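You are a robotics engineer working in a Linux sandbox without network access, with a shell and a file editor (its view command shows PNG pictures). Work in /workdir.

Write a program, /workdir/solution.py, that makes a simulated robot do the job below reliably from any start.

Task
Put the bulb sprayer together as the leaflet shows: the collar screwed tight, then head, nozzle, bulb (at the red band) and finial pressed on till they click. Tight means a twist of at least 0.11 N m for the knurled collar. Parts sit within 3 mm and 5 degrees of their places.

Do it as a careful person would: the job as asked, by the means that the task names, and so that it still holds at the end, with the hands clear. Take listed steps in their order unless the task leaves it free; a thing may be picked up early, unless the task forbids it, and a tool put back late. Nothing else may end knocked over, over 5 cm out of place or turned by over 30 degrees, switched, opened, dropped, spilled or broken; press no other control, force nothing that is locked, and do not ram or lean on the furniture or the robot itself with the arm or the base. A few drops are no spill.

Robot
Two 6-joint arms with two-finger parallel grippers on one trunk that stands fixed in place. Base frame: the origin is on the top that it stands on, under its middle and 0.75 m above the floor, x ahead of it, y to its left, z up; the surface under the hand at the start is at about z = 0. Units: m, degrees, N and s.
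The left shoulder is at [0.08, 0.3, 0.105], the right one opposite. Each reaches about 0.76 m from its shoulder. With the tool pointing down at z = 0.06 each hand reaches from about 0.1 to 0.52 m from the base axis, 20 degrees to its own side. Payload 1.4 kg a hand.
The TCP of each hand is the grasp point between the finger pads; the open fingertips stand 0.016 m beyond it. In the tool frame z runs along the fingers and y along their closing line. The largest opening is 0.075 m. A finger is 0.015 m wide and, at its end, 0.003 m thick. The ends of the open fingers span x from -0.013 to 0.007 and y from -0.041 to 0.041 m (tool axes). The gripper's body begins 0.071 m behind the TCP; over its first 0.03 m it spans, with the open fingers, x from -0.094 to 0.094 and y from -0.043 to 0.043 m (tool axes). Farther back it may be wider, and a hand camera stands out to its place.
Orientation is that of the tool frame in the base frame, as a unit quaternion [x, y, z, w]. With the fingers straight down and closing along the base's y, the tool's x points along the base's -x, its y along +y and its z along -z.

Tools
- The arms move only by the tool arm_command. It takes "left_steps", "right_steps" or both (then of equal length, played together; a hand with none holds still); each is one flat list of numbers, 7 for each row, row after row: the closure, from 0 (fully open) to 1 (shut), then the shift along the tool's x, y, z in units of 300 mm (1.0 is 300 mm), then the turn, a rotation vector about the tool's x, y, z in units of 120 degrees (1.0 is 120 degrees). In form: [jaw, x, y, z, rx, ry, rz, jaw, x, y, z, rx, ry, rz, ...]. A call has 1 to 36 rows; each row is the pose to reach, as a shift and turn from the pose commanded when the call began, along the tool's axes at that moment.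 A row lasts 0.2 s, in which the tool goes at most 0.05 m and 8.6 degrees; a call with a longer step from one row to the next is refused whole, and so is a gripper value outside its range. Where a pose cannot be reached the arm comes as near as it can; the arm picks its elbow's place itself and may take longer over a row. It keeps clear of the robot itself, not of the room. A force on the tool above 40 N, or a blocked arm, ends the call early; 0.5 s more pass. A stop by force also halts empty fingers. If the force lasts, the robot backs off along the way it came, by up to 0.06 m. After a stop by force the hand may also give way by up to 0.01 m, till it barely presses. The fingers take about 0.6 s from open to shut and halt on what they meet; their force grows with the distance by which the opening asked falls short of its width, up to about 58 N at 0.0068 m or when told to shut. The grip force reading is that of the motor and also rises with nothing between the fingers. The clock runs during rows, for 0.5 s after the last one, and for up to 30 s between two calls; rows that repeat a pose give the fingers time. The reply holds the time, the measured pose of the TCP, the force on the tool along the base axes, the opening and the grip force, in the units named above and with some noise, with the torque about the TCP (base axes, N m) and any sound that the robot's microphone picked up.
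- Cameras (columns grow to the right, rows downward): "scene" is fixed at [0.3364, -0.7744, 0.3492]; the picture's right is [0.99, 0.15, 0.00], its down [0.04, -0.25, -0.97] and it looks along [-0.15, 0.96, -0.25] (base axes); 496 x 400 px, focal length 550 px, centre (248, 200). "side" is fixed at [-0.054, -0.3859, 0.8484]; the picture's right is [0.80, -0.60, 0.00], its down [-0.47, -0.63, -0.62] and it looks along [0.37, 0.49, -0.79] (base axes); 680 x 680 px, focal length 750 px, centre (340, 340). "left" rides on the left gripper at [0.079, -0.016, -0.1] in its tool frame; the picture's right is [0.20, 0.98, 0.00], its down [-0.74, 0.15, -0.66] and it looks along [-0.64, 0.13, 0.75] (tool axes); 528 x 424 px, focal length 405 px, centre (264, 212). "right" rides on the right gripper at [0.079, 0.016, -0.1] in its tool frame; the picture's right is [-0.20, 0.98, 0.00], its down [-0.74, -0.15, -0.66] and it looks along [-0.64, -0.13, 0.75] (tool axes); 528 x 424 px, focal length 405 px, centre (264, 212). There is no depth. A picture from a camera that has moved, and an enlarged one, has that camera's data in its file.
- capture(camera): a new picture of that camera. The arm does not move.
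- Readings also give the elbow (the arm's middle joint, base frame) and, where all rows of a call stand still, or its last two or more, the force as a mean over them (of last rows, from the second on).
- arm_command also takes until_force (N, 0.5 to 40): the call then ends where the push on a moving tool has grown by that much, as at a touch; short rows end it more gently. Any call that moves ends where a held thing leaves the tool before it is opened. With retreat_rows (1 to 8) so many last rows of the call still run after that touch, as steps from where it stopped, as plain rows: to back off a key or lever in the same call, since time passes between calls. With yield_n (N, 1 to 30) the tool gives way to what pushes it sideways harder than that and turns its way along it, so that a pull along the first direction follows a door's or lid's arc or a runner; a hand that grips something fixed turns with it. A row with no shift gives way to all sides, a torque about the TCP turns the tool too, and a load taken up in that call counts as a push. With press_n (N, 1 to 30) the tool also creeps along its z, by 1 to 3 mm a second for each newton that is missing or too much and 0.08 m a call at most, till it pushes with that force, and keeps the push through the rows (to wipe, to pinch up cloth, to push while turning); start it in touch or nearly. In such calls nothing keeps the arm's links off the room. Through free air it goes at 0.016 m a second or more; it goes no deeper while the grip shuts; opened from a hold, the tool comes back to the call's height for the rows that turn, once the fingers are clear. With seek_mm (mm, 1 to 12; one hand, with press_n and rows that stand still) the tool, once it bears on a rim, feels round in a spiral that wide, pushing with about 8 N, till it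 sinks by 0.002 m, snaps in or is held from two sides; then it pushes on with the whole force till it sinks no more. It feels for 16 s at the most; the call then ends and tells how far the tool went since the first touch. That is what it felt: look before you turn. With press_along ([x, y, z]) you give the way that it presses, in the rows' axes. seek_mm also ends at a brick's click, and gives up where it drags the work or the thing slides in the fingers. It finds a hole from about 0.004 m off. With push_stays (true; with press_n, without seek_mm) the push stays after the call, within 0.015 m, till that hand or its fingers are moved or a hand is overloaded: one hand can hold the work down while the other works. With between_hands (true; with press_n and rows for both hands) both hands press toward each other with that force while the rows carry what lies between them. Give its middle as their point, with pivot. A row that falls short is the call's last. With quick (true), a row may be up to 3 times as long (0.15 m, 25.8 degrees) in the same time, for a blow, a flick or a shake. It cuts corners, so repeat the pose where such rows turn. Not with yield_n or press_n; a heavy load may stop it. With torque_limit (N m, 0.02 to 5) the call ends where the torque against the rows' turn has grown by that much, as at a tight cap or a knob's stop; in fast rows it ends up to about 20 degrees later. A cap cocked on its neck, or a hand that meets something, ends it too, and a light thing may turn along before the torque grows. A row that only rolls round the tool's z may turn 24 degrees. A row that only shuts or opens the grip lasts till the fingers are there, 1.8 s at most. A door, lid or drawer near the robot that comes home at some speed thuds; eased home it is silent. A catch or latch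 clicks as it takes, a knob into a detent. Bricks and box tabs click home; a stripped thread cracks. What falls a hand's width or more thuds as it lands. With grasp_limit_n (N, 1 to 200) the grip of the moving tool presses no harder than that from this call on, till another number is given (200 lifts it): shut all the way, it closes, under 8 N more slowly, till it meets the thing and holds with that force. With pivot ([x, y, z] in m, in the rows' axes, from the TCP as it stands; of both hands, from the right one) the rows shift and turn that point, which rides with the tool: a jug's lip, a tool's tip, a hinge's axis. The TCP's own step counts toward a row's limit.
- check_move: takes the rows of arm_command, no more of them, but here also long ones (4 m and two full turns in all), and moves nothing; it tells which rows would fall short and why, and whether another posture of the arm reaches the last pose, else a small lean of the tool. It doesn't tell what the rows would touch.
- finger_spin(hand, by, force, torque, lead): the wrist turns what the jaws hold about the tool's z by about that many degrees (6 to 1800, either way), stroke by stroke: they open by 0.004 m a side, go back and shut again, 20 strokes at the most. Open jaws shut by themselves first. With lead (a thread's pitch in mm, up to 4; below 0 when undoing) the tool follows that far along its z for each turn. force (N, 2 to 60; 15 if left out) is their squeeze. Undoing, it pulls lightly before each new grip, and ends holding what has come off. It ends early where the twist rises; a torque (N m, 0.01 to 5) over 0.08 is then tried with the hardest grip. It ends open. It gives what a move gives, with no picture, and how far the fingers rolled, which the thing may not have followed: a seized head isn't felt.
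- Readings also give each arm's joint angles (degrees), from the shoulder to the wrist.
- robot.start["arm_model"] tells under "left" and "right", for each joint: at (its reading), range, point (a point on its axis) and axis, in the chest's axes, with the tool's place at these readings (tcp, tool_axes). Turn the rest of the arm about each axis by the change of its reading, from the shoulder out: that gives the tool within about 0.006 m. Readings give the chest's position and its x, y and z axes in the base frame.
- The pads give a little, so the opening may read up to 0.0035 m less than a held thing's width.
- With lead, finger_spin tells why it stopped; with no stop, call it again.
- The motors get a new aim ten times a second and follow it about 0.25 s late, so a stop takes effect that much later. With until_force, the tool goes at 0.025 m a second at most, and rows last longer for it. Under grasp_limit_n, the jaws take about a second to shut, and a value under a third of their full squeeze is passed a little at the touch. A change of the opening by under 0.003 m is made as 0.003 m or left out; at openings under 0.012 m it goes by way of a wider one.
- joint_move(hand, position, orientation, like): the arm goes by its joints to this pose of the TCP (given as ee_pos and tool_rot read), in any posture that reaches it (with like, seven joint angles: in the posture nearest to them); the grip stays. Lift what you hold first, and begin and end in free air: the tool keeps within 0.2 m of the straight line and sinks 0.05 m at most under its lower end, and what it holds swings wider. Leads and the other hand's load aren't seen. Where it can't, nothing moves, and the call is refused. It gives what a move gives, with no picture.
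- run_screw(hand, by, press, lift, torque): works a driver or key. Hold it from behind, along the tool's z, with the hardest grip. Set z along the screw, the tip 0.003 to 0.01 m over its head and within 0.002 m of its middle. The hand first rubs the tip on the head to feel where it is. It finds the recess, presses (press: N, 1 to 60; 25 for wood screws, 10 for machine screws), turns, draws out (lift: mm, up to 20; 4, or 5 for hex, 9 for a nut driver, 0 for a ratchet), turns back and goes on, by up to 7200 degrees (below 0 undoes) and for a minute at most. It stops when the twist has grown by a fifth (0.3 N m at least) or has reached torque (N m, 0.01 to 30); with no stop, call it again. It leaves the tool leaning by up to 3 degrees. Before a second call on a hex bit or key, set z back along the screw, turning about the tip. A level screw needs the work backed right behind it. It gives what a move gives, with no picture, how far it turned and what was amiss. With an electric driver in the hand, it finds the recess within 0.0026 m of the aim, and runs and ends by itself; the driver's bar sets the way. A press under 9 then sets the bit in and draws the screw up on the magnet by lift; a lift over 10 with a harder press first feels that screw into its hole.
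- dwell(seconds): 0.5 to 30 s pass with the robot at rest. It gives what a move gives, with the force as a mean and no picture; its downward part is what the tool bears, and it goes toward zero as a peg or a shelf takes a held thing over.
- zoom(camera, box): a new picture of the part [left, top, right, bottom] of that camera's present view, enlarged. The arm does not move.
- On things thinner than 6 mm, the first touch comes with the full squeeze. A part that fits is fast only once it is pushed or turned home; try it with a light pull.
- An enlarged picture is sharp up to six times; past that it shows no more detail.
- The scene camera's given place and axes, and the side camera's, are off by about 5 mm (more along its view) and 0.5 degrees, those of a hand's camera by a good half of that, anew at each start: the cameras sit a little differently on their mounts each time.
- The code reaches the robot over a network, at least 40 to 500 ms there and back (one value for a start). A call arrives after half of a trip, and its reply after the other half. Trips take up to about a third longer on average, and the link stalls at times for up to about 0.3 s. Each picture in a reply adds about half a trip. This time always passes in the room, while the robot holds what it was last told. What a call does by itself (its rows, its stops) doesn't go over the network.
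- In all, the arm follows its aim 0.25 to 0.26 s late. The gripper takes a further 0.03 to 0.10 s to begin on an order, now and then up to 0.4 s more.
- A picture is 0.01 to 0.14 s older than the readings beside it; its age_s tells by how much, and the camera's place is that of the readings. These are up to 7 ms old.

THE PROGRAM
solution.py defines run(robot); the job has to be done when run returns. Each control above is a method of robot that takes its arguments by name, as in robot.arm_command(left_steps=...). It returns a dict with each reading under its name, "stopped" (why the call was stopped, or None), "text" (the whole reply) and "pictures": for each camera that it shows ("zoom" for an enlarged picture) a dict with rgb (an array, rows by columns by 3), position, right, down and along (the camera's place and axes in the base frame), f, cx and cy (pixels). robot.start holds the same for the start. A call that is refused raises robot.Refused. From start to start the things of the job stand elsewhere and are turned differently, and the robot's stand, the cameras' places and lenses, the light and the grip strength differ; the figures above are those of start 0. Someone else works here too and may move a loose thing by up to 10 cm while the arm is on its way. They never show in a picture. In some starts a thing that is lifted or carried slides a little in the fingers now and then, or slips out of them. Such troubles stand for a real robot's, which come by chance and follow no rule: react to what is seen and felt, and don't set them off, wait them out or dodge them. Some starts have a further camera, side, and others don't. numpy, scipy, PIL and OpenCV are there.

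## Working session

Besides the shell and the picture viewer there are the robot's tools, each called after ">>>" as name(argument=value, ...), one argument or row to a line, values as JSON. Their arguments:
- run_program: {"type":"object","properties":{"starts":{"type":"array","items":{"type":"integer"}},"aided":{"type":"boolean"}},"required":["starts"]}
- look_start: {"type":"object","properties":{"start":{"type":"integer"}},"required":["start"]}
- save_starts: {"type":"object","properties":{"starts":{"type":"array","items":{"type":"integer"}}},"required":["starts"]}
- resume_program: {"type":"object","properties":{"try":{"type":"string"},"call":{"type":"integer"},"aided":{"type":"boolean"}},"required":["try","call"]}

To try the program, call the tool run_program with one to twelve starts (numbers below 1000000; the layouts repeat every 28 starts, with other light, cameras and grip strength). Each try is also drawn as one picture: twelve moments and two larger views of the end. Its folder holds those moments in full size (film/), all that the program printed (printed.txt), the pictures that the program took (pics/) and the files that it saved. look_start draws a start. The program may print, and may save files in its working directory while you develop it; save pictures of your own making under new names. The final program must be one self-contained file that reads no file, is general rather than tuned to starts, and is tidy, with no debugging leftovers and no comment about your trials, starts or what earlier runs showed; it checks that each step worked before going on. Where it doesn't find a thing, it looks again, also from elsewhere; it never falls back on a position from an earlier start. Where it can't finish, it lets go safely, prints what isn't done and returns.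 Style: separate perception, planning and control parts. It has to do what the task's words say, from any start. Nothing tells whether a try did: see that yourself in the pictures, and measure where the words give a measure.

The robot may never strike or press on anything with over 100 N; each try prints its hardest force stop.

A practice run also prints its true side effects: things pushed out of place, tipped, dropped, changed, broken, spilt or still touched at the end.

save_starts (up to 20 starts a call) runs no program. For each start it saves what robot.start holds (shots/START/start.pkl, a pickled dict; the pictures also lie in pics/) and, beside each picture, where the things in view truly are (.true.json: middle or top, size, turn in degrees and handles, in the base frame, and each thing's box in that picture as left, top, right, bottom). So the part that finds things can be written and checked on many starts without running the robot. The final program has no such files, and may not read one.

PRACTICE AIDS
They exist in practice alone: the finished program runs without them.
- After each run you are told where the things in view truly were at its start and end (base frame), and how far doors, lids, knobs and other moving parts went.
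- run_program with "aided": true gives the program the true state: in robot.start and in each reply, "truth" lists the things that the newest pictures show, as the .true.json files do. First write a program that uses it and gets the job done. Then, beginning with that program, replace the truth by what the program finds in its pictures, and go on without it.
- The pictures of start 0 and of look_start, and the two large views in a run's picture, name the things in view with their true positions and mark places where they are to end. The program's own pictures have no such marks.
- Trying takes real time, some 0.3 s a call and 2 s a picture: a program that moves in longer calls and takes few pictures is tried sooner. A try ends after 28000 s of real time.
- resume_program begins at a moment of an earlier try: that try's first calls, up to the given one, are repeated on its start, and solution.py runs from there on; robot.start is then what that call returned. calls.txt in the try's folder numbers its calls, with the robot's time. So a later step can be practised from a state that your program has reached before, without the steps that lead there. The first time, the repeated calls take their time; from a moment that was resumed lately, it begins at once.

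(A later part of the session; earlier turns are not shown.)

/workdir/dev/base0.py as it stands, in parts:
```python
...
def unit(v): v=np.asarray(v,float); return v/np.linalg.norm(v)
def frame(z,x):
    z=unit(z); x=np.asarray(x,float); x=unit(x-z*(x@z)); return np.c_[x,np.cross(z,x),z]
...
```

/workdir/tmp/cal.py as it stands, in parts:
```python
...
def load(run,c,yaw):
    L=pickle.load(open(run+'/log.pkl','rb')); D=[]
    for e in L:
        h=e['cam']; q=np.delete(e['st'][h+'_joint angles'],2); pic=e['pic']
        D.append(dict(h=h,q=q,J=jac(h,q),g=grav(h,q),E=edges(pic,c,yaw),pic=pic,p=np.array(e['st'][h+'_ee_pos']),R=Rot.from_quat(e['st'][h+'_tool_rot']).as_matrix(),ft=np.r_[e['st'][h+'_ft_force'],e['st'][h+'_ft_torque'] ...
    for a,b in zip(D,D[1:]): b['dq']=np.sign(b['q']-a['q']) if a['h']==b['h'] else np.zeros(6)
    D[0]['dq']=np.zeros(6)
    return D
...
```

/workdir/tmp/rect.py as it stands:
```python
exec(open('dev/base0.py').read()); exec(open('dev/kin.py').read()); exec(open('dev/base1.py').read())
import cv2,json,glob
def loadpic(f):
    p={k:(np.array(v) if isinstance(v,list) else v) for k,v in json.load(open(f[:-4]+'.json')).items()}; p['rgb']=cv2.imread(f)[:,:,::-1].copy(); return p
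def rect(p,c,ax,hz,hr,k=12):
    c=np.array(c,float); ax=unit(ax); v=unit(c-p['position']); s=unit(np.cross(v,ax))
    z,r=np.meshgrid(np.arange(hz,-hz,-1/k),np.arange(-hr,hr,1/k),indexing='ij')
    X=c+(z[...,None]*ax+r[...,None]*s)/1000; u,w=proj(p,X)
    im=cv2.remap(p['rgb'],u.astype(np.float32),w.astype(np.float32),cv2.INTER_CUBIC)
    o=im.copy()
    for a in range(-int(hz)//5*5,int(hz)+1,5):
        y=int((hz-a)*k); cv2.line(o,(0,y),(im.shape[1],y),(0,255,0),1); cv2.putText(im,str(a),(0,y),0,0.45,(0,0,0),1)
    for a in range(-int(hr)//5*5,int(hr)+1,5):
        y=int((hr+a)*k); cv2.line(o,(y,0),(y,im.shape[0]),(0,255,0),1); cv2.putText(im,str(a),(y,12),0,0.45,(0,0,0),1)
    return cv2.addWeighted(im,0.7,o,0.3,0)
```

View /workdir/tmp/a.png

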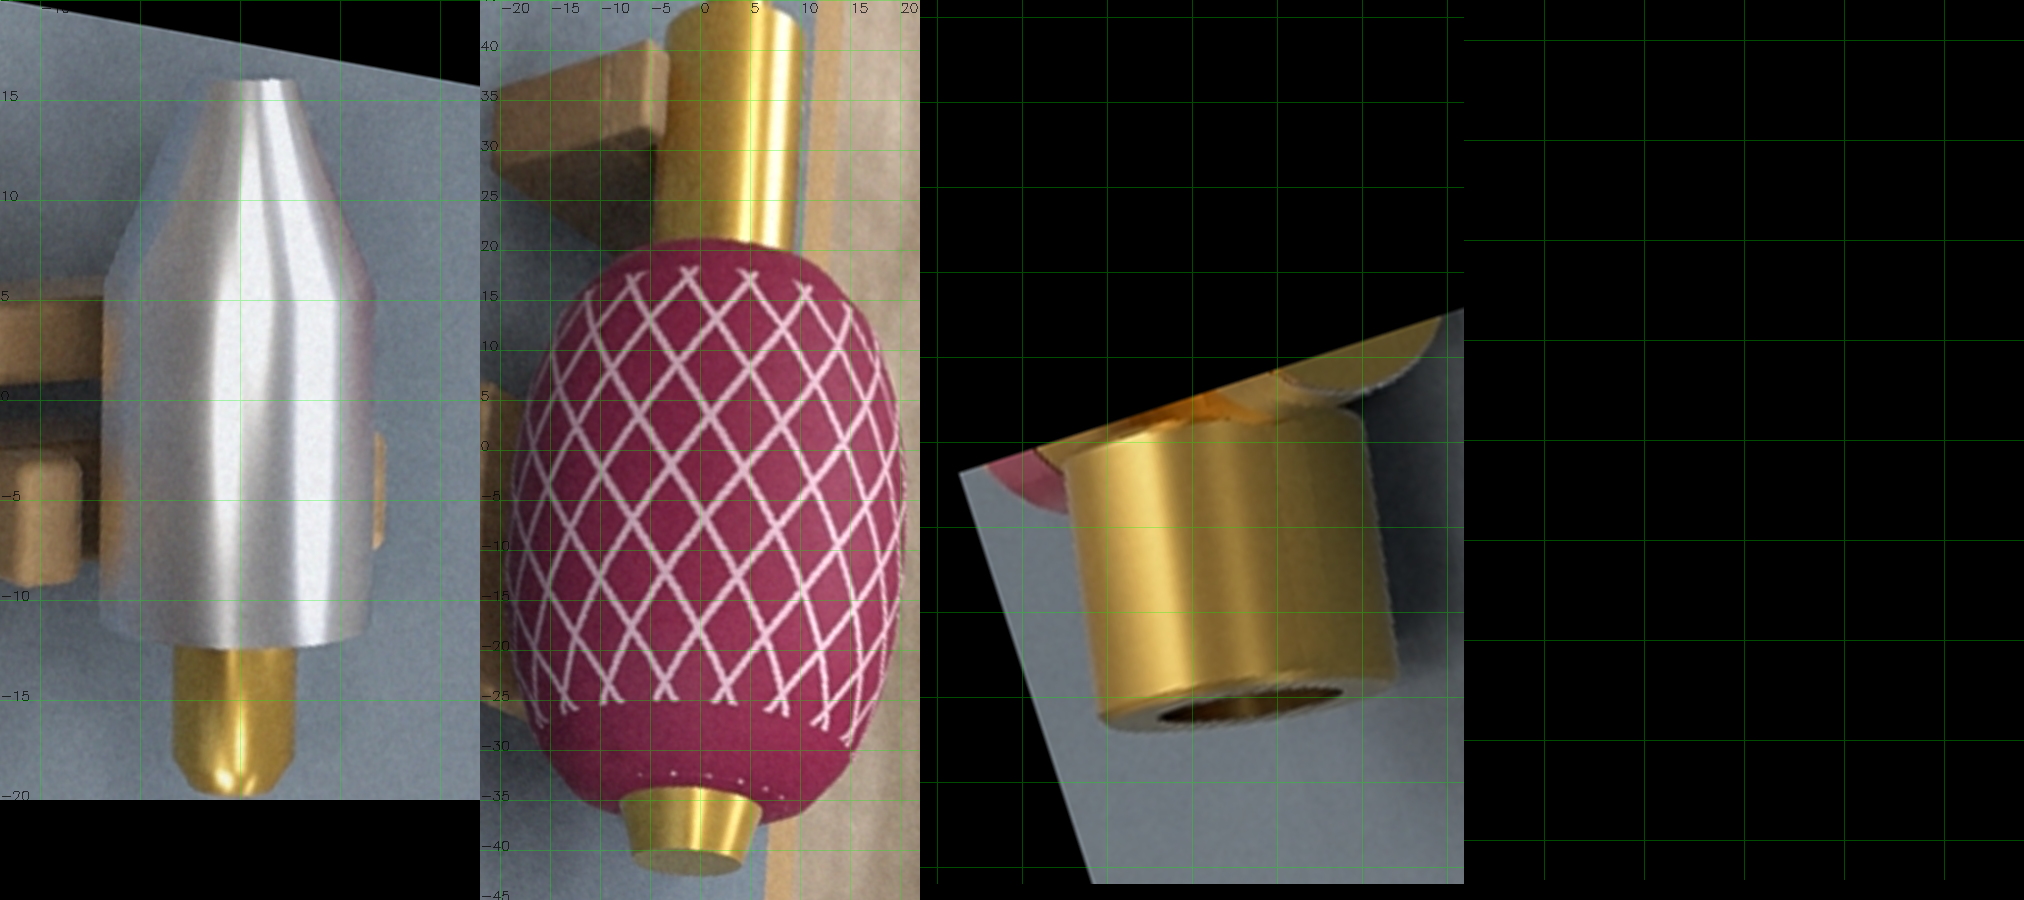

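View /workdir/tmp/b.png

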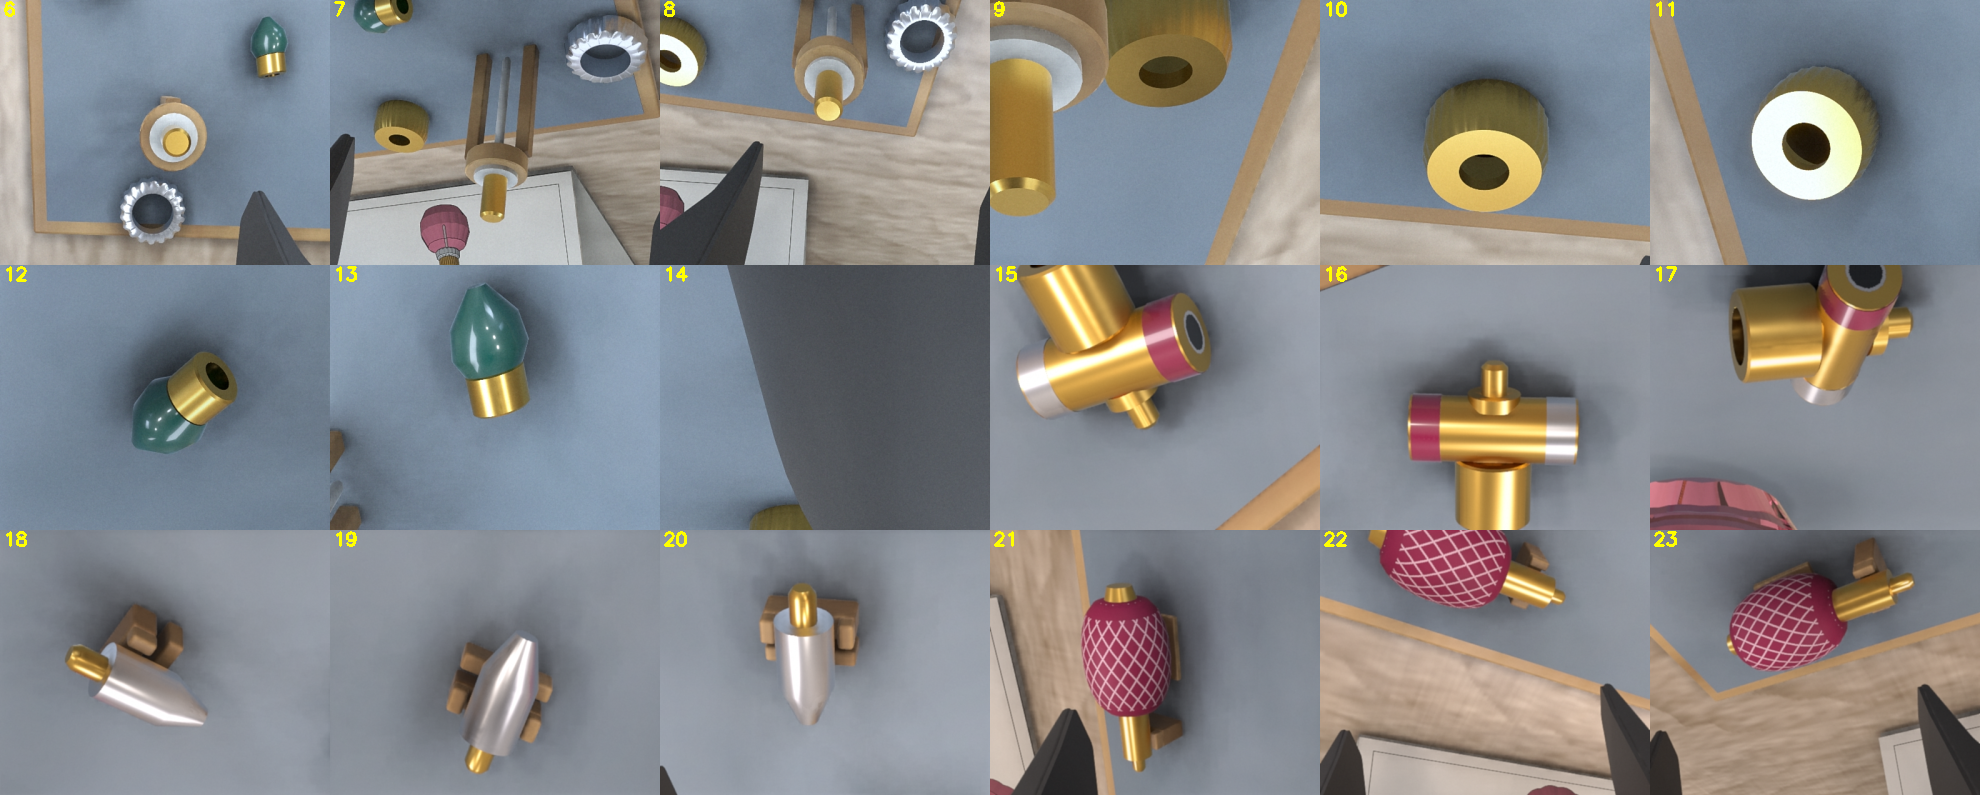

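```bash
cd /workdir
cat > tmp/t6.py <<'E'
exec(open('tmp/rect.py').read())
L=pickle.load(open('runs/007_start0/log.pkl','rb'))
for h in ['left','right']:
    A=[]
    for e in L:
        if e['cam']!=h: continue
        pic=e['pic']; R=Rot.from_quat(e['st'][h+'_tool_rot']).as_matrix(); p=np.array(e['st'][h+'_ee_pos'])
        A.append(np.r_[R.T@(pic['position']-p),(R.T@np.c_[pic['right'],pic['down'],pic['along']]).T.ravel()])
    print(h,np.mean(A,0).round(5).tolist(),np.std(A,0))
for s in range(0,28,4):
    d=pickle.load(open(f'shots/{s}/start.pkl','rb')); print(d['pictures']['left']['f'],d['pictures']['right']['f'],d['pictures']['left']['cx'],d['left_finger_gap'],end='; ')
ims=[]
for h in ['left','right']:
    S=np.stack([e['pic']['rgb'] for e in L if e['cam']==h]).astype(np.float32)
    im=S.mean(0); im=(255*(im/255)**0.6).astype(np.uint8); im=cv2.resize(im,None,fx=1.8,fy=1.8,interpolation=cv2.INTER_CUBIC)
    ims.append(im)
cv2.imwrite('tmp/a.png',np.hstack(ims)[:,:,::-1])
E
python3 tmp/t6.py
```

```text
left [0.07866, -0.01633, -0.09988, 0.20364, 0.97907, 0.00035, -0.73864, 0.15388, -0.6563, -0.64261, 0.13339, 0.7545] [0.0002 0.0003 0.0002 0.001  0.0002 0.001  0.0007 0.0008 0.0008 0.0008 0.001  0.0007]
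right [0.07875, 0.01648, -0.1007, -0.20255, 0.97927, 7e-05, -0.7388, -0.15275, -0.65639, -0.64278, -0.13302, 0.75441] [0.0005 0.0005 0.0003 0.0013 0.0003 0.0012 0.0007 0.0014 0.0009 0.0009 0.0011 0.0008]
405.4 405.4 264.0 0.0749; 405.4 405.4 264.0 0.075; 405.4 405.4 264.0 0.0749; 405.4 405.4 264.0 0.075; 405.4 405.4 264.0 0.0749; 405.4 405.4 264.0 0.075; 405.4 405.4 264.0 0.075; 
```

View /workdir/tmp/a.png

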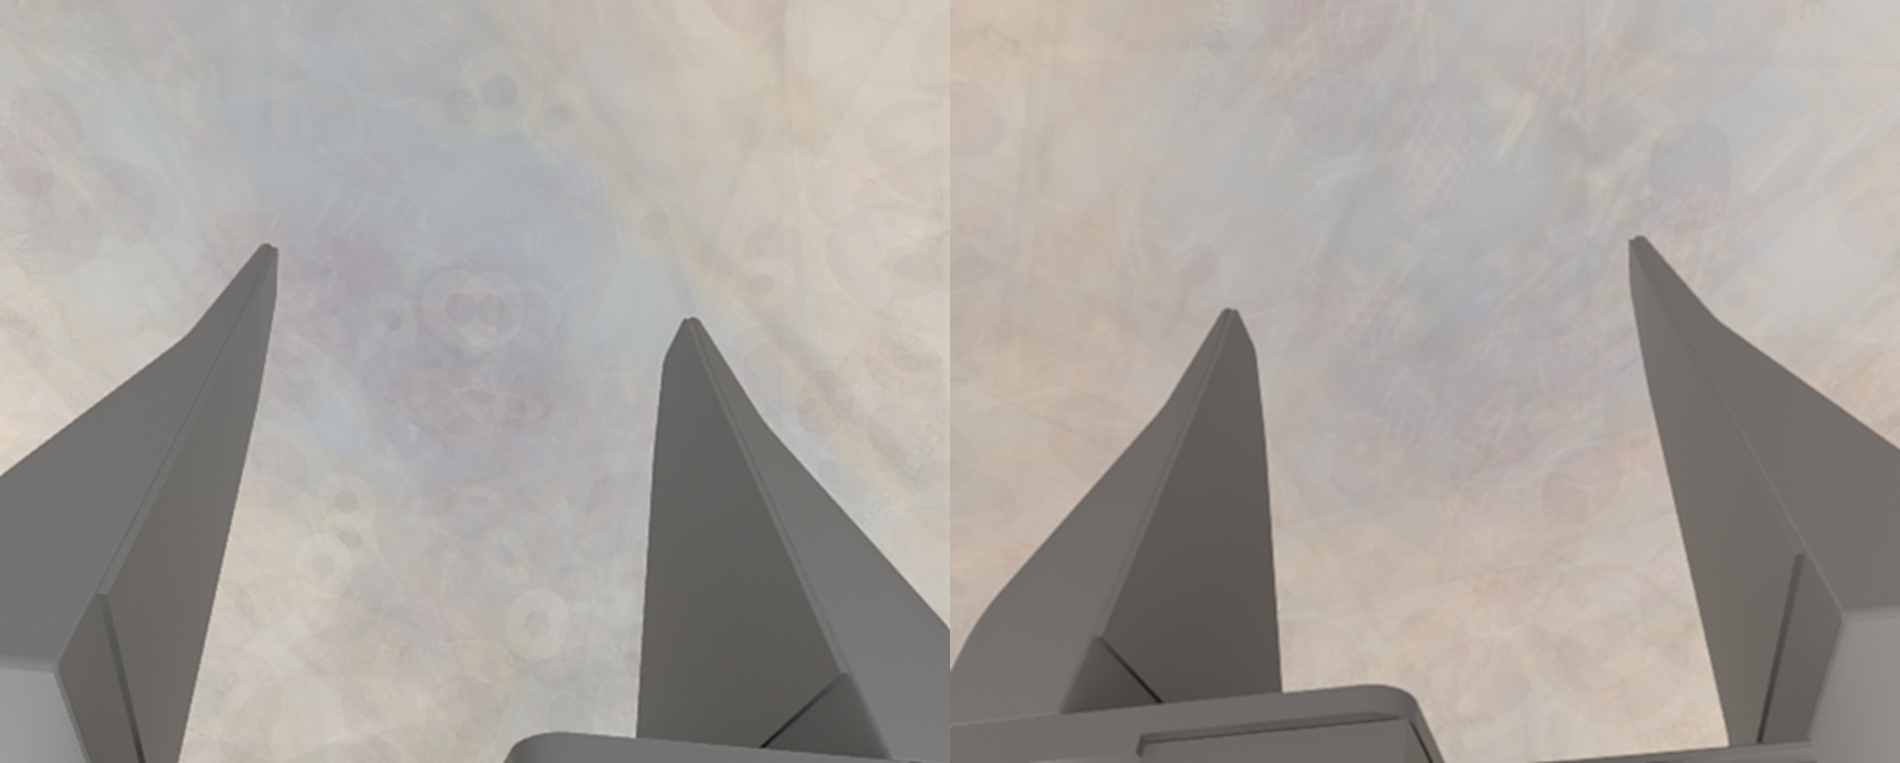

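```bash
cd /workdir; cat > tmp/fing.py <<'E'
exec(open('tmp/rect.py').read())
from scipy.optimize import least_squares
from scipy.sparse import lil_matrix
D=[]
for s in range(28):
    d=pickle.load(open(f'shots/{s}/start.pkl','rb'))
    for h in ['left','right']:
        g=cv2.resize(d['pictures'][h]['rgb'].astype(np.float32).mean(2),None,fx=4,fy=4,interpolation=cv2.INTER_CUBIC)
        dark=np.percentile(g[1200:1500,0:200],50); br=np.percentile(g[400:900,800:1400],50)
        m=(g<(dark+br)/2).astype(np.uint8); n,lab=cv2.connectedComponents(m)
        m=np.isin(lab,[lab[1400,250],lab[1400,1800]])&(m>0)
        C=np.vstack([c[:,0] for c in cv2.findContours(m.astype(np.uint8),cv2.RETR_EXTERNAL,cv2.CHAIN_APPROX_NONE)[0]])[::12]
        C=(C+0.5)/4-0.5; C=C[(C[:,0]>3)&(C[:,0]<524)&(C[:,1]<350)]
        D.append((h,C))
def mount(h):
    s=1 if h=='right' else -1
    z=unit([-0.6427,-0.1332*s,0.7545]); x=unit([-0.2031*s,0.9792,0]); x=unit(x-z*(x@z))
    return np.array([0.0787,0.0164*s,-0.1003]),np.c_[x,np.cross(z,x),z]
V0=np.array([[4,22,-45],[4,7.5,-7],[4,3,15],[3,1.5,16.5],[3,0,16],[-11,0,16],[-25,0.5,3],[-45,1,-14],[-70,2,-29]],float)
def res(V,m,h,C):
    p,R=mount(h); p=p+m[:3]/1000; R=R@Rot.from_rotvec(np.radians(m[3:])).as_matrix()
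    best=np.full(len(C),99.)
    for s in (1,-1):
        X=(V+[0,37.5,0])*[1,s,1]/1000; Y=(X-p)@R; U=Y[:,:2]/Y[:,2:]*405.4+[263.5,211.5]
        a,b=U[:-1],U[1:]; e=b-a; w=C[:,None]-a; t=np.clip((w*e).sum(2)/(e*e).sum(1),0,1); dd=w-t[...,None]*e
        dist=np.linalg.norm(dd,axis=2)*np.sign(e[:,0]*w[...,1]-e[:,1]*w[...,0]); k=np.abs(dist).argmin(1); r=dist[np.arange(len(C)),k]
        best=np.where(np.abs(r)<np.abs(best),r,best)
    return best
def f(x):
    V=x[:27].reshape(-1,3); M=x[27:].reshape(-1,6)
    return np.concatenate([res(V,m,h,C)*0.5 for m,(h,C) in zip(M,D)]+[(M/[2,2,2,.3,.3,.3]).ravel(),((V-V0)/8).ravel()])
x=np.r_[V0.ravel(),np.zeros(6*len(D))]
S=lil_matrix((len(f(x)),len(x))); S[:,:27]=1; k=0
for i,(h,C) in enumerate(D): S[k:k+len(C),27+6*i:33+6*i]=1; k+=len(C)
for i in range(6*len(D)): S[k+i,27+i]=1
for loss,fs in [('soft_l1',2),('cauchy',0.5)]:
    s=least_squares(f,x,jac_sparsity=S,loss=loss,f_scale=fs,max_nfev=60,x_scale='jac'); x=s.x
    print(np.median(np.abs(s.fun[:k]))*2); print(x[:27].reshape(-1,3).round(1).tolist()); M=x[27:].reshape(-1,6); print(M.mean(0),M.std(0))
print(M[[0,1,18,19,24,25]])
E
time python3 tmp/fing.py
```

```text
15.530229491763532
[[5.3, 26.1, -56.6], [5.0, 10.8, 6.7], [7.4, 7.2, 36.9], [-2.5, 7.5, 8.6], [16.2, -0.9, 26.4], [-18.3, 0.6, 8.2], [-10.1, -2.0, -22.5], [-47.2, -7.8, -28.0], [-204.3, 26.5, 318.4]]
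[-5.6092 -0.28    1.4641 -0.1533 -0.3491  0.1441] [14.6393  3.1434 19.4667  2.7481  1.1941  4.7272]
14.094191176632753
[[5.5, 26.1, -56.6], [4.8, 10.6, 5.7], [8.3, 16.8, 85.4], [-2.9, 8.0, -4.4], [15.8, -0.9, 26.7], [-18.9, 0.7, 7.7], [-20.4, -4.2, -60.7], [-76.6, -14.3, -46.8], [-196.6, 26.7, 331.3]]
[-5.2634 -0.315   0.0831 -0.1032 -0.4047  0.3828] [15.8613  3.388  33.7985  2.8801  1.3184  5.9338]
[[ -1.833   -0.2942   7.1224   1.0566  -0.2907  -0.8506]
 [  0.3911  -1.0029   5.6391   0.5977  -0.5279  -1.6491]
 [  3.5038  -1.1564  -2.9903   0.1109  -0.8206  -0.3388]
 [  1.9667  -1.6173  -0.2545  -0.5446  -0.6873  -1.0495]
 [ -1.9672 -10.2416 -11.5327  -2.7769  -3.9569   1.3613]
 [-26.031    3.4449  21.977   -2.3376   0.8812  -5.6158]]
real	0m28.930s
user	0m31.355s
sys	0m0.380s
```

```bash
cd /workdir; cat > tmp/t7.py <<'E'
src=open('tmp/fing.py').read(); exec(src[:src.index('def res(')])
M=np.full((848,2112,3),255,np.uint8)
for h,C in D:
    for u,v in C: M[int(2*v),int(2*u)+(1056 if h=='right' else 0)]=0
for h in ['left','right']:
    p,R=mount(h)
    for s in (1,-1):
        X=(V0+[0,37.5,0])*[1,s,1]/1000; Y=(X-p)@R; U=Y[:,:2]/Y[:,2:]*405.4+[263.5,211.5]
        cv2.polylines(M,[(2*U+[1056*(h=='right'),0]).astype(np.int32)],False,(0,0,255),1)
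cv2.imwrite('tmp/a.png',cv2.resize(M,None,fx=0.7,fy=0.7,interpolation=cv2.INTER_AREA))
E
python3 tmp/t7.py
```

```text
(no output)
```

View /workdir/tmp/a.png

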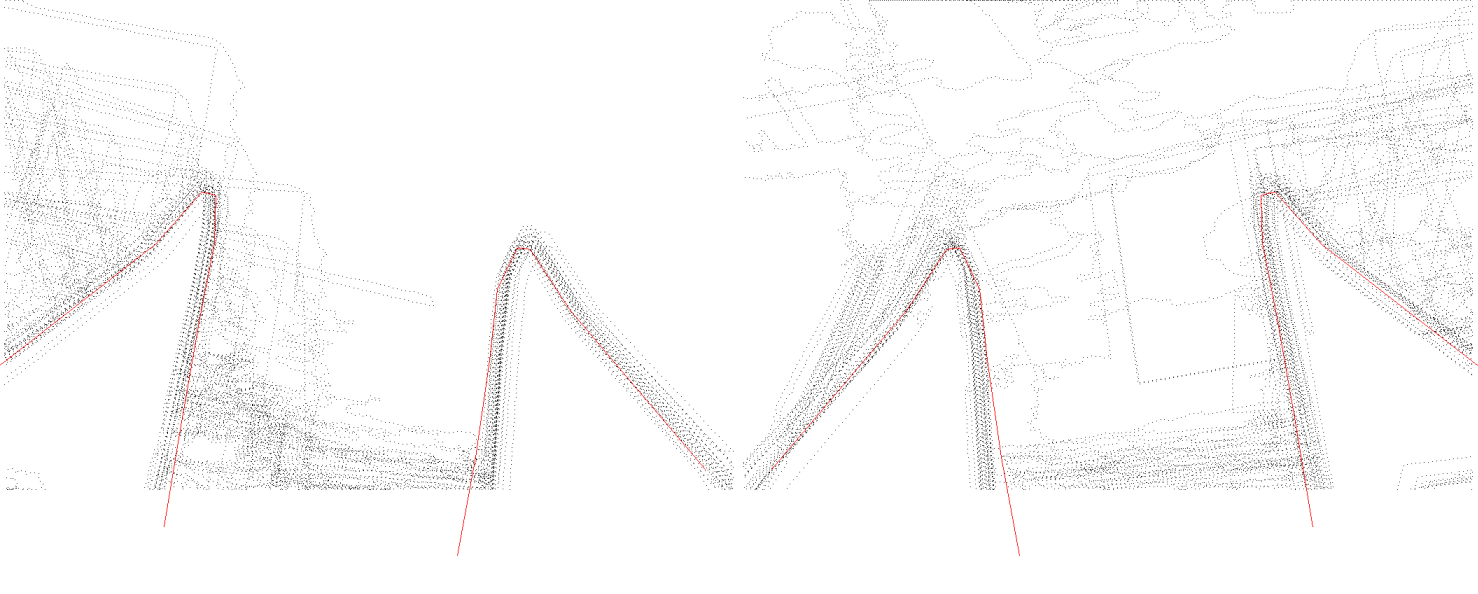

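```bash
cd /workdir; python3 - <<'E'
s=open('tmp/fing.py').read()
s=s.replace("m=(g<(dark+br)/2).astype(np.uint8); n,lab","m=(g<dark+0.4*(br-dark)).astype(np.uint8); m&=cv2.dilate(cv2.morphologyEx((g<dark+25).astype(np.uint8),cv2.MORPH_OPEN,np.ones((17,17),np.uint8)),np.ones((19,19),np.uint8)); n,lab")
s=s.replace("[-25,0.5,3],[-45,1,-14],[-70,2,-29]]","[-25,1,3],[-45,2.5,-14],[-70,4.5,-29]]")
s=s.replace("def f(x):","D=[(h,C[np.abs(res(V0,np.zeros(6),h,C))<22]) for h,C in D]\ndef f(x):")
s=s.replace("[('soft_l1',2),('cauchy',0.5)]","[('soft_l1',1),('soft_l1',0.3)]").replace("x_scale='jac'","x_scale=np.r_[np.ones(27),np.tile([1,1,1,.2,.2,.2],len(D))]")
s=s.replace("res(V,m,h,C)*0.5","np.clip(res(V,m,h,C),-12,12)*0.5")
open('tmp/fing.py','w').write(s)
E
time python3 tmp/fing.py
```

```text
0.2634189633839996
[[8.2, 25.3, -59.6], [7.3, 7.1, -13.5], [6.9, 2.2, 15.4], [-11.6, -5.2, 17.8], [20.6, 0.3, 14.9], [-3.8, -0.2, 13.8], [-14.8, -0.2, 1.6], [-38.5, 0.6, -27.5], [-77.9, 5.9, -40.3]]
[ 0.0809  0.0001 -0.3232 -0.0868  0.0038 -0.003 ] [2.7051 1.3732 4.6147 0.7101 0.2612 0.301 ]
0.19771183765963768
[[7.9, 25.2, -58.7], [7.2, 7.1, -13.3], [6.8, 2.2, 15.4], [-15.7, -4.4, 23.5], [36.0, 0.6, 16.1], [-4.0, -0.1, 14.0], [-15.8, -0.2, 0.9], [-39.3, 1.0, -27.1], [-75.9, 5.6, -41.4]]
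[ 0.0129  0.0018 -0.1512 -0.092   0.0042  0.0127] [2.7199 1.488  4.5048 0.8357 0.2973 0.3387]
[[-0.5916 -0.7427  3.7936 -0.2645 -0.1006  0.0266]
 [ 0.4259 -0.8731 -1.289   0.1067 -0.2575  0.1596]
 [ 2.1269  0.8943 -2.1878 -0.0784 -0.6707  0.1549]
 [ 1.3431 -1.3387 -0.1904 -0.1964 -0.0022  0.0251]
 [-0.9417  0.0462 -0.6316 -0.3216 -0.0516 -0.0817]
 [-1.8599  1.0111 -1.8683 -0.0193  0.0025 -0.0721]]
real	1m19.510s
user	1m34.723s
sys	0m0.239s
```

```bash
cd /workdir; python3 - <<'E'
s=open('tmp/fing.py').read()
a=s.index('V0=np.array'); b=s.index('\n',a)
s=s[:a]+"V0=np.array([[7,22,-51],[7,7.1,-13.3],[7,2.4,15],[7,1.5,16.2],[7,0,15.8],[-6,0,15.5],[-17,0,2],[-39,1,-25],[-75,5,-41]],float)\nSG=np.array([[.3,3,.1],[.3,3,3],[.3,1,.1],[.3,.1,1],[.3,.3,1],[3,1,.5],[3,1,.1],[4,1,.1],[8,2,.1]])"+s[b:]
s=s.replace("((V-V0)/8)","((V-V0)/SG*3)").replace("M.std(0)","1.48*np.median(np.abs(M-np.median(M,0)),0),np.median(M,0)")
s=s.replace("[('soft_l1',1),('soft_l1',0.3)]","[('soft_l1',1)]").replace("max_nfev=60","max_nfev=40").replace("np.clip(res(V,m,h,C),-12,12)*0.5","np.clip(res(V,m,h,C),-12,12)*0.25").replace("[::12]","[::24]")
open('tmp/fing.py','w').write(s)
E
time python3 tmp/fing.py
```

```text
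0.17984963547919522
[[7.0, 23.7, -51.0], [7.0, 7.6, -11.8], [7.0, 2.7, 15.0], [6.9, 1.5, 15.3], [7.0, 0.1, 15.6], [-4.5, 0.2, 15.5], [-16.3, 0.2, 2.0], [-38.5, 1.0, -25.0], [-74.4, 5.3, -41.0]]
[ 0.0779  0.0676  0.5995  0.0165 -0.0001 -0.0124] [1.7971 1.4227 2.057  0.0611 0.0684 0.124 ] [ 0.0275 -0.066   0.5137  0.0229  0.0138 -0.0006]
[[-0.3903 -0.9314  3.9268 -0.0115 -0.0477  0.0831]
 [ 0.9647 -1.1739 -0.3713  0.0593 -0.1041  0.042 ]
 [ 2.1182 -0.6827 -1.4044 -0.0152 -0.0961  0.0559]
 [ 1.3037 -1.1439  0.2795 -0.0532 -0.0688 -0.0781]
 [-0.7077 -0.1009 -0.4119 -0.1119 -0.0275  0.0088]
 [-1.4786  1.0418 -1.2386 -0.035   0.0478 -0.1032]]
real	0m18.577s
user	0m18.595s
sys	0m0.227s
```

```bash
mkdir -p /workdir/src; cd /workdir/src; cat > a_head.py <<'E'
"""Puts the bulb sprayer together: ring, dip tube, collar, head, nozzle, bulb, finial.

Sections: geometry and kinematics, models of the parts, perception, planning, control, the job.
Lengths are in metres and angles in degrees unless a name or comment says otherwise.
A pose is a 4 x 4 matrix in the base frame.
"""
import itertools
from dataclasses import dataclass, field

import cv2
import numpy as np
from scipy.spatial.transform import Rotation

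cv2.setNumThreads(1)

MM = 0.001
X, Y, Z = np.eye(3)
HANDS = ("left", "right")


class Failed(Exception):
    """A step did not work."""


# ======================================================================================
# Geometry and kinematics
# ======================================================================================

def norm(v):
    return np.linalg.norm(v, axis=-1)


def unit(v):
    v = np.asarray(v, float)
    return v / np.maximum(norm(v), 1e-12)[..., None]


def angle_between(a, b):
    return float(np.degrees(np.arccos(np.clip(unit(a) @ unit(b), -1, 1))))


def turn(axis, degrees):
    """Rotation matrix (or a stack of them) about an axis."""
    return Rotation.from_rotvec(np.multiply.outer(np.radians(degrees), unit(axis))).as_matrix()


def turn_between(a, b):
    """The smallest rotation that takes direction a to direction b."""
    axis = np.cross(a, b)
    return turn(axis, angle_between(a, b)) if norm(axis) > 1e-9 else np.eye(3)


def axes(z, x):
    """Rotation with the given z axis and its x axis as near to x as can be."""
    z = unit(z)
    x = unit(x - z * np.dot(x, z))
    return np.column_stack([x, np.cross(z, x), z])


def pose(position=(0, 0, 0), rotation=np.eye(3)):
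    position, rotation = np.asarray(position, float), np.asarray(rotation, float)
    out = np.zeros(np.broadcast_shapes(position.shape[:-1], rotation.shape[:-2]) + (4, 4))
    out[..., :3, :3], out[..., :3, 3], out[..., 3, 3] = rotation, position, 1
    return out


inverse = np.linalg.inv


def apply(T, points):
    return np.asarray(points) @ T[:3, :3].T + T[:3, 3]


def shifted(T, shift):
    out = np.array(T)
    out[..., :3, 3] += shift
    return out


def twisted(T, twist, centre):
    """The pose turned about a centre by twist[3:] (radians) and shifted by twist[:3]."""
    R = Rotation.from_rotvec(twist[3:]).as_matrix()
    return pose(centre + twist[:3] + R @ (T[:3, 3] - centre), R @ T[:3, :3])


def twist_between(A, B, centre):
    """The twist about a centre that takes pose A to pose B."""
    D = B @ inverse(A)
    return np.r_[apply(D, centre) - centre, Rotation.from_matrix(D[:3, :3]).as_rotvec()]


def line_between(A, B, step=0.02, step_angle=6.0):
    """Poses on the straight way from A (left out) to B."""
    twist = twist_between(A, B, A[:3, 3])
    count = max(1, int(np.ceil(max(norm(twist[:3]) / step, np.degrees(norm(twist[3:])) / step_angle))))
    return np.array([twisted(A, twist * k / count, A[:3, 3]) for k in range(1, count + 1)])


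SIDE = {"left": 1, "right": -1}
BASE = {hand: np.array([0.06, 0.3 * side, 0.105]) for hand, side in SIDE.items()}
SHOULDER_OFFSET, UPPER_ARM, FOREARM, WRIST_DROP = 0.02, 0.264, np.array([0.245, 0, 0.06]), 0.074
WRIST_TO_TCP = np.array([0.044, 0, 0.1662])
JOINT_LOW = np.array([-148, -88, 2, -88, 2, -118.0])
JOINT_HIGH = np.array([173, 118, 175, 88, 178, 118.0])
DOWN = np.diag([-1.0, 1, -1])


def chain(hand, q):
    """Frames of the six links and of the tool for joint angles q (..., 6)."""
    q, side = np.asarray(q, float), SIDE[hand]
    steps = [(BASE[hand], Z, -side * q[..., 0]), (X * SHOULDER_OFFSET, Y, q[..., 1]),
             (Z * UPPER_ARM, Y, q[..., 2] - 90), (FOREARM, Y, q[..., 3] - 90),
             (-Z * WRIST_DROP, X, side * (q[..., 4] - 90)), (0 * Z, Z, side * q[..., 5])]
    frames, T = [], np.eye(4)
    for offset, axis, angle in steps:
        T = T @ pose(offset, turn(axis, angle))
        frames.append(T)
    return frames + [T @ pose(DOWN @ WRIST_TO_TCP, DOWN)]


def forward(hand, q):
    return chain(hand, q)[-1]


def solve_joints(hand, T):
    """Joint angles for tool poses (..., 4, 4); NaN where the arm is too short."""
    side, R = SIDE[hand], T[..., :3, :3]
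    wrist = T[..., :3, 3] - R @ WRIST_TO_TCP - BASE[hand]
    swing = np.degrees(np.arctan2(wrist[..., 1], wrist[..., 0]))
    M = turn(Z, -swing) @ R @ DOWN
    pitch = np.arctan2(M[..., 0, 2], M[..., 2, 2])
    lean = -np.degrees(np.arcsin(np.clip(M[..., 1, 2], -1, 1)))
    roll = np.degrees(np.arctan2(M[..., 1, 0], M[..., 1, 1]))
    out = norm(wrist[..., :2]) - SHOULDER_OFFSET + WRIST_DROP * np.sin(pitch)
    up = wrist[..., 2] + WRIST_DROP * np.cos(pitch)
    fore = norm(FOREARM)
    cosine = (out ** 2 + up ** 2 - UPPER_ARM ** 2 - fore ** 2) / (2 * UPPER_ARM * fore)
    bend = np.arccos(np.where(np.abs(cosine) < 1, cosine, np.nan))
    shoulder = np.degrees(np.arctan2(out, up) - np.arctan2(fore * np.sin(bend), UPPER_ARM + fore * np.cos(bend)))
    elbow = np.degrees(bend + np.arctan2(FOREARM[2], FOREARM[0]))
    return np.stack([-side * swing, shoulder, elbow, np.degrees(pitch) + 180 - shoulder - elbow,
                     90 + side * lean, side * roll], axis=-1)


def joint_margin(q):
    """Degrees to the nearest joint stop; the elbow counts as stopped before it is straight."""
    low = np.maximum(JOINT_LOW, [-999, -999, 28, -999, -999, -999])
    return np.nan_to_num(np.minimum(q - low, JOINT_HIGH - q).min(axis=-1), nan=-99)


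def jacobian(hand, q):
    """Twist of the tool about its TCP for each radian of each joint."""
    frames, side = chain(hand, q), SIDE[hand]
    spins = np.array([T[:3, :3] @ a for T, a in zip(frames, (-side * Z, Y, Y, Y, side * X, side * Z))])
    levers = frames[-1][:3, 3] - np.array([T[:3, 3] for T in frames[:6]])
    return np.hstack([np.cross(spins, levers), spins]).T, frames


LINK_MASSES = [(1, 1.2, (0, 0, 0.13)), (2, 1.0, (0.12, 0, 0.03)), (3, 0.45, (0.04, 0, -0.074)), (5, 0.7, (0, 0, -0.06))]


def gravity_torques(J, frames):
    """Torque (N m) that the arm's own weight puts on each joint."""
    torque = np.zeros(6)
    for link, mass, centre in LINK_MASSES:
        lever = apply(frames[link], centre) - frames[-1][:3, 3]
        torque[:link + 1] -= 9.81 * mass * (J[2] + np.cross(J[3:].T, lever)[:, 2])[:link + 1]
    return torque


def camera_mount(hand):
    """Nominal pose of a hand's camera (x right, y down, z along) in the tool frame."""
    side = SIDE[hand]
    return pose([0.0787, -0.0164 * side, -0.1003], axes([-0.6427, 0.1332 * side, 0.7545], np.array([0.2031 * side, 0.9792, 0])))


E
cat > b_models.py <<'E'
# ======================================================================================
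# Models of the parts and of the gripper
# ======================================================================================

NONE, BRASS, SILVER, GLASS, RED, GREEN, WHITE, WOOD, DARK = range(9)


class Lathe:
    """A turned solid. Its outline is rows of radius and height (mm), from the foot outward and up,
    each with the material of the face that begins there."""

    GRID = 0.25 * MM
    REACH = 0.012

    def __init__(self, rows, placed=np.eye(4)):
        rows = np.array(rows, float)
        self.rz, self.material, self.placed = rows[:, :2] * MM, rows[:, 2].astype(int), placed
        self.along = unit(np.roll(self.rz, -1, 0) - self.rz)
        self.normal = np.column_stack([self.along[:, 1], -self.along[:, 0]])
        self.low = self.rz[:, 1].min() - self.REACH
        size = np.array([self.rz[:, 0].max(), self.rz[:, 1].max() - self.low]) + self.REACH
        cells = np.stack(np.meshgrid(*(np.arange(0, s, self.GRID) for s in size), indexing="ij"), -1) + [0, self.low]
        nearest, inside = np.full(cells.shape[:2], np.inf), np.zeros(cells.shape[:2], bool)
        for a, b in zip(self.rz, np.roll(self.rz, -1, 0)):
            if a[0] or b[0]:
                share = np.clip((cells - a) @ (b - a) / ((b - a) @ (b - a)), 0, 1)
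                nearest = np.minimum(nearest, norm(cells - a - share[..., None] * (b - a)))
            if a[1] != b[1]:
                crossing = a[0] + (cells[..., 1] - a[1]) * (b[0] - a[0]) / (b[1] - a[1])
                inside ^= ((a[1] > cells[..., 1]) != (b[1] > cells[..., 1])) & (cells[..., 0] < crossing)
        self.field = np.where(inside, -nearest, nearest).astype(np.float32)

    def distance(self, points):
        """Signed distance of points (in the part's frame) from the surface."""
        local = (points - self.placed[:3, 3]) @ self.placed[:3, :3]
        r, z = np.hypot(local[..., 0], local[..., 1]) / self.GRID, (local[..., 2] - self.low) / self.GRID
        i, j = np.minimum(r, self.field.shape[0] - 1), np.clip(z, 0, self.field.shape[1] - 1)
        return self.field[(i + 0.5).astype(int), (j + 0.5).astype(int)] + np.hypot(r - i, z - j) * self.GRID

    @staticmethod
    def _spun(rz, phi):
        rz = np.broadcast_to(rz, (len(phi), 2))
        return np.column_stack([rz[:, 0] * np.cos(phi), rz[:, 0] * np.sin(phi), rz[:, 1]])

    def edges(self, eye, spacing):
        """Edges that an eye (in the part's frame) could see, as rows of point, tangent,
        direction into the face, material of that face and material beyond the edge."""
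        eye = (eye - self.placed[:3, 3]) @ self.placed[:3, :3]
        far, bearing = np.hypot(eye[0], eye[1]), np.arctan2(eye[1], eye[0])
        found = []

        def add(rz, phi, tangent, inward, material, beyond):
            found.append(np.column_stack([self._spun(rz, phi), tangent, inward, np.tile([material, beyond], (len(phi), 1))]))

        for i, (r, z) in enumerate(self.rz):
            before, after = self.material[i - 1], self.material[i]
            end = self.rz[(i + 1) % len(self.rz)]
            if r > 0:
                phi = np.linspace(0, 2 * np.pi, max(12, int(2 * np.pi * r / spacing)), endpoint=False) + bearing
                facing = [self.normal[k, 0] * (far * np.cos(phi - bearing) - r) + self.normal[k, 1] * (eye[2] - z) > 0 for k in (i - 1, i)]
                convex = self.normal[i - 1] @ self.along[i] < 0
                crease = before != after or self.along[i - 1] @ self.along[i] < 0.6
                for use, way, material, beyond in ((facing[0] & ~facing[1] & convex, -self.along[i - 1], before, NONE),
                                                   (facing[1] & ~facing[0] & convex, self.along[i], after, NONE),
                                                   (facing[0] & facing[1] & crease, self.along[i], after, before)):
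                    if material != NONE and use.any():
                        add((r, z), phi[use], self._spun((1, 0), phi[use] + np.pi / 2), self._spun(way, phi[use]), material, beyond)
            nr, nz = self.normal[i]
            if nr > 0.1 and after != NONE and abs(nr * r - nz * (eye[2] - z)) < nr * far:
                count = max(1, int(norm(end - (r, z)) / spacing))
                rz = self.rz[i] + np.outer((np.arange(count) + 0.5) / count, end - self.rz[i])
                for sign in (1, -1):
                    phi = np.full(count, bearing + sign * np.arccos((nr * r - nz * (eye[2] - z)) / (nr * far)))
                    add(rz, phi, self._spun(self.along[i], phi), -self._spun(self.normal[i], phi), after, NONE)
        rows = np.vstack(found) if found else np.zeros((0, 11))
        R = self.placed[:3, :3]
        return np.column_stack([apply(self.placed, rows[:, :3]), rows[:, 3:6] @ R.T, rows[:, 6:9] @ R.T, rows[:, 9:]])

    def skin(self, spacing):
        """Points spread over the surface, as rows of point, outward normal and material."""
        found = []
        for start, end, normal, material in zip(self.rz, np.roll(self.rz, -1, 0), self.normal, self.material):
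            count = max(1, round(norm(end - start) / spacing))
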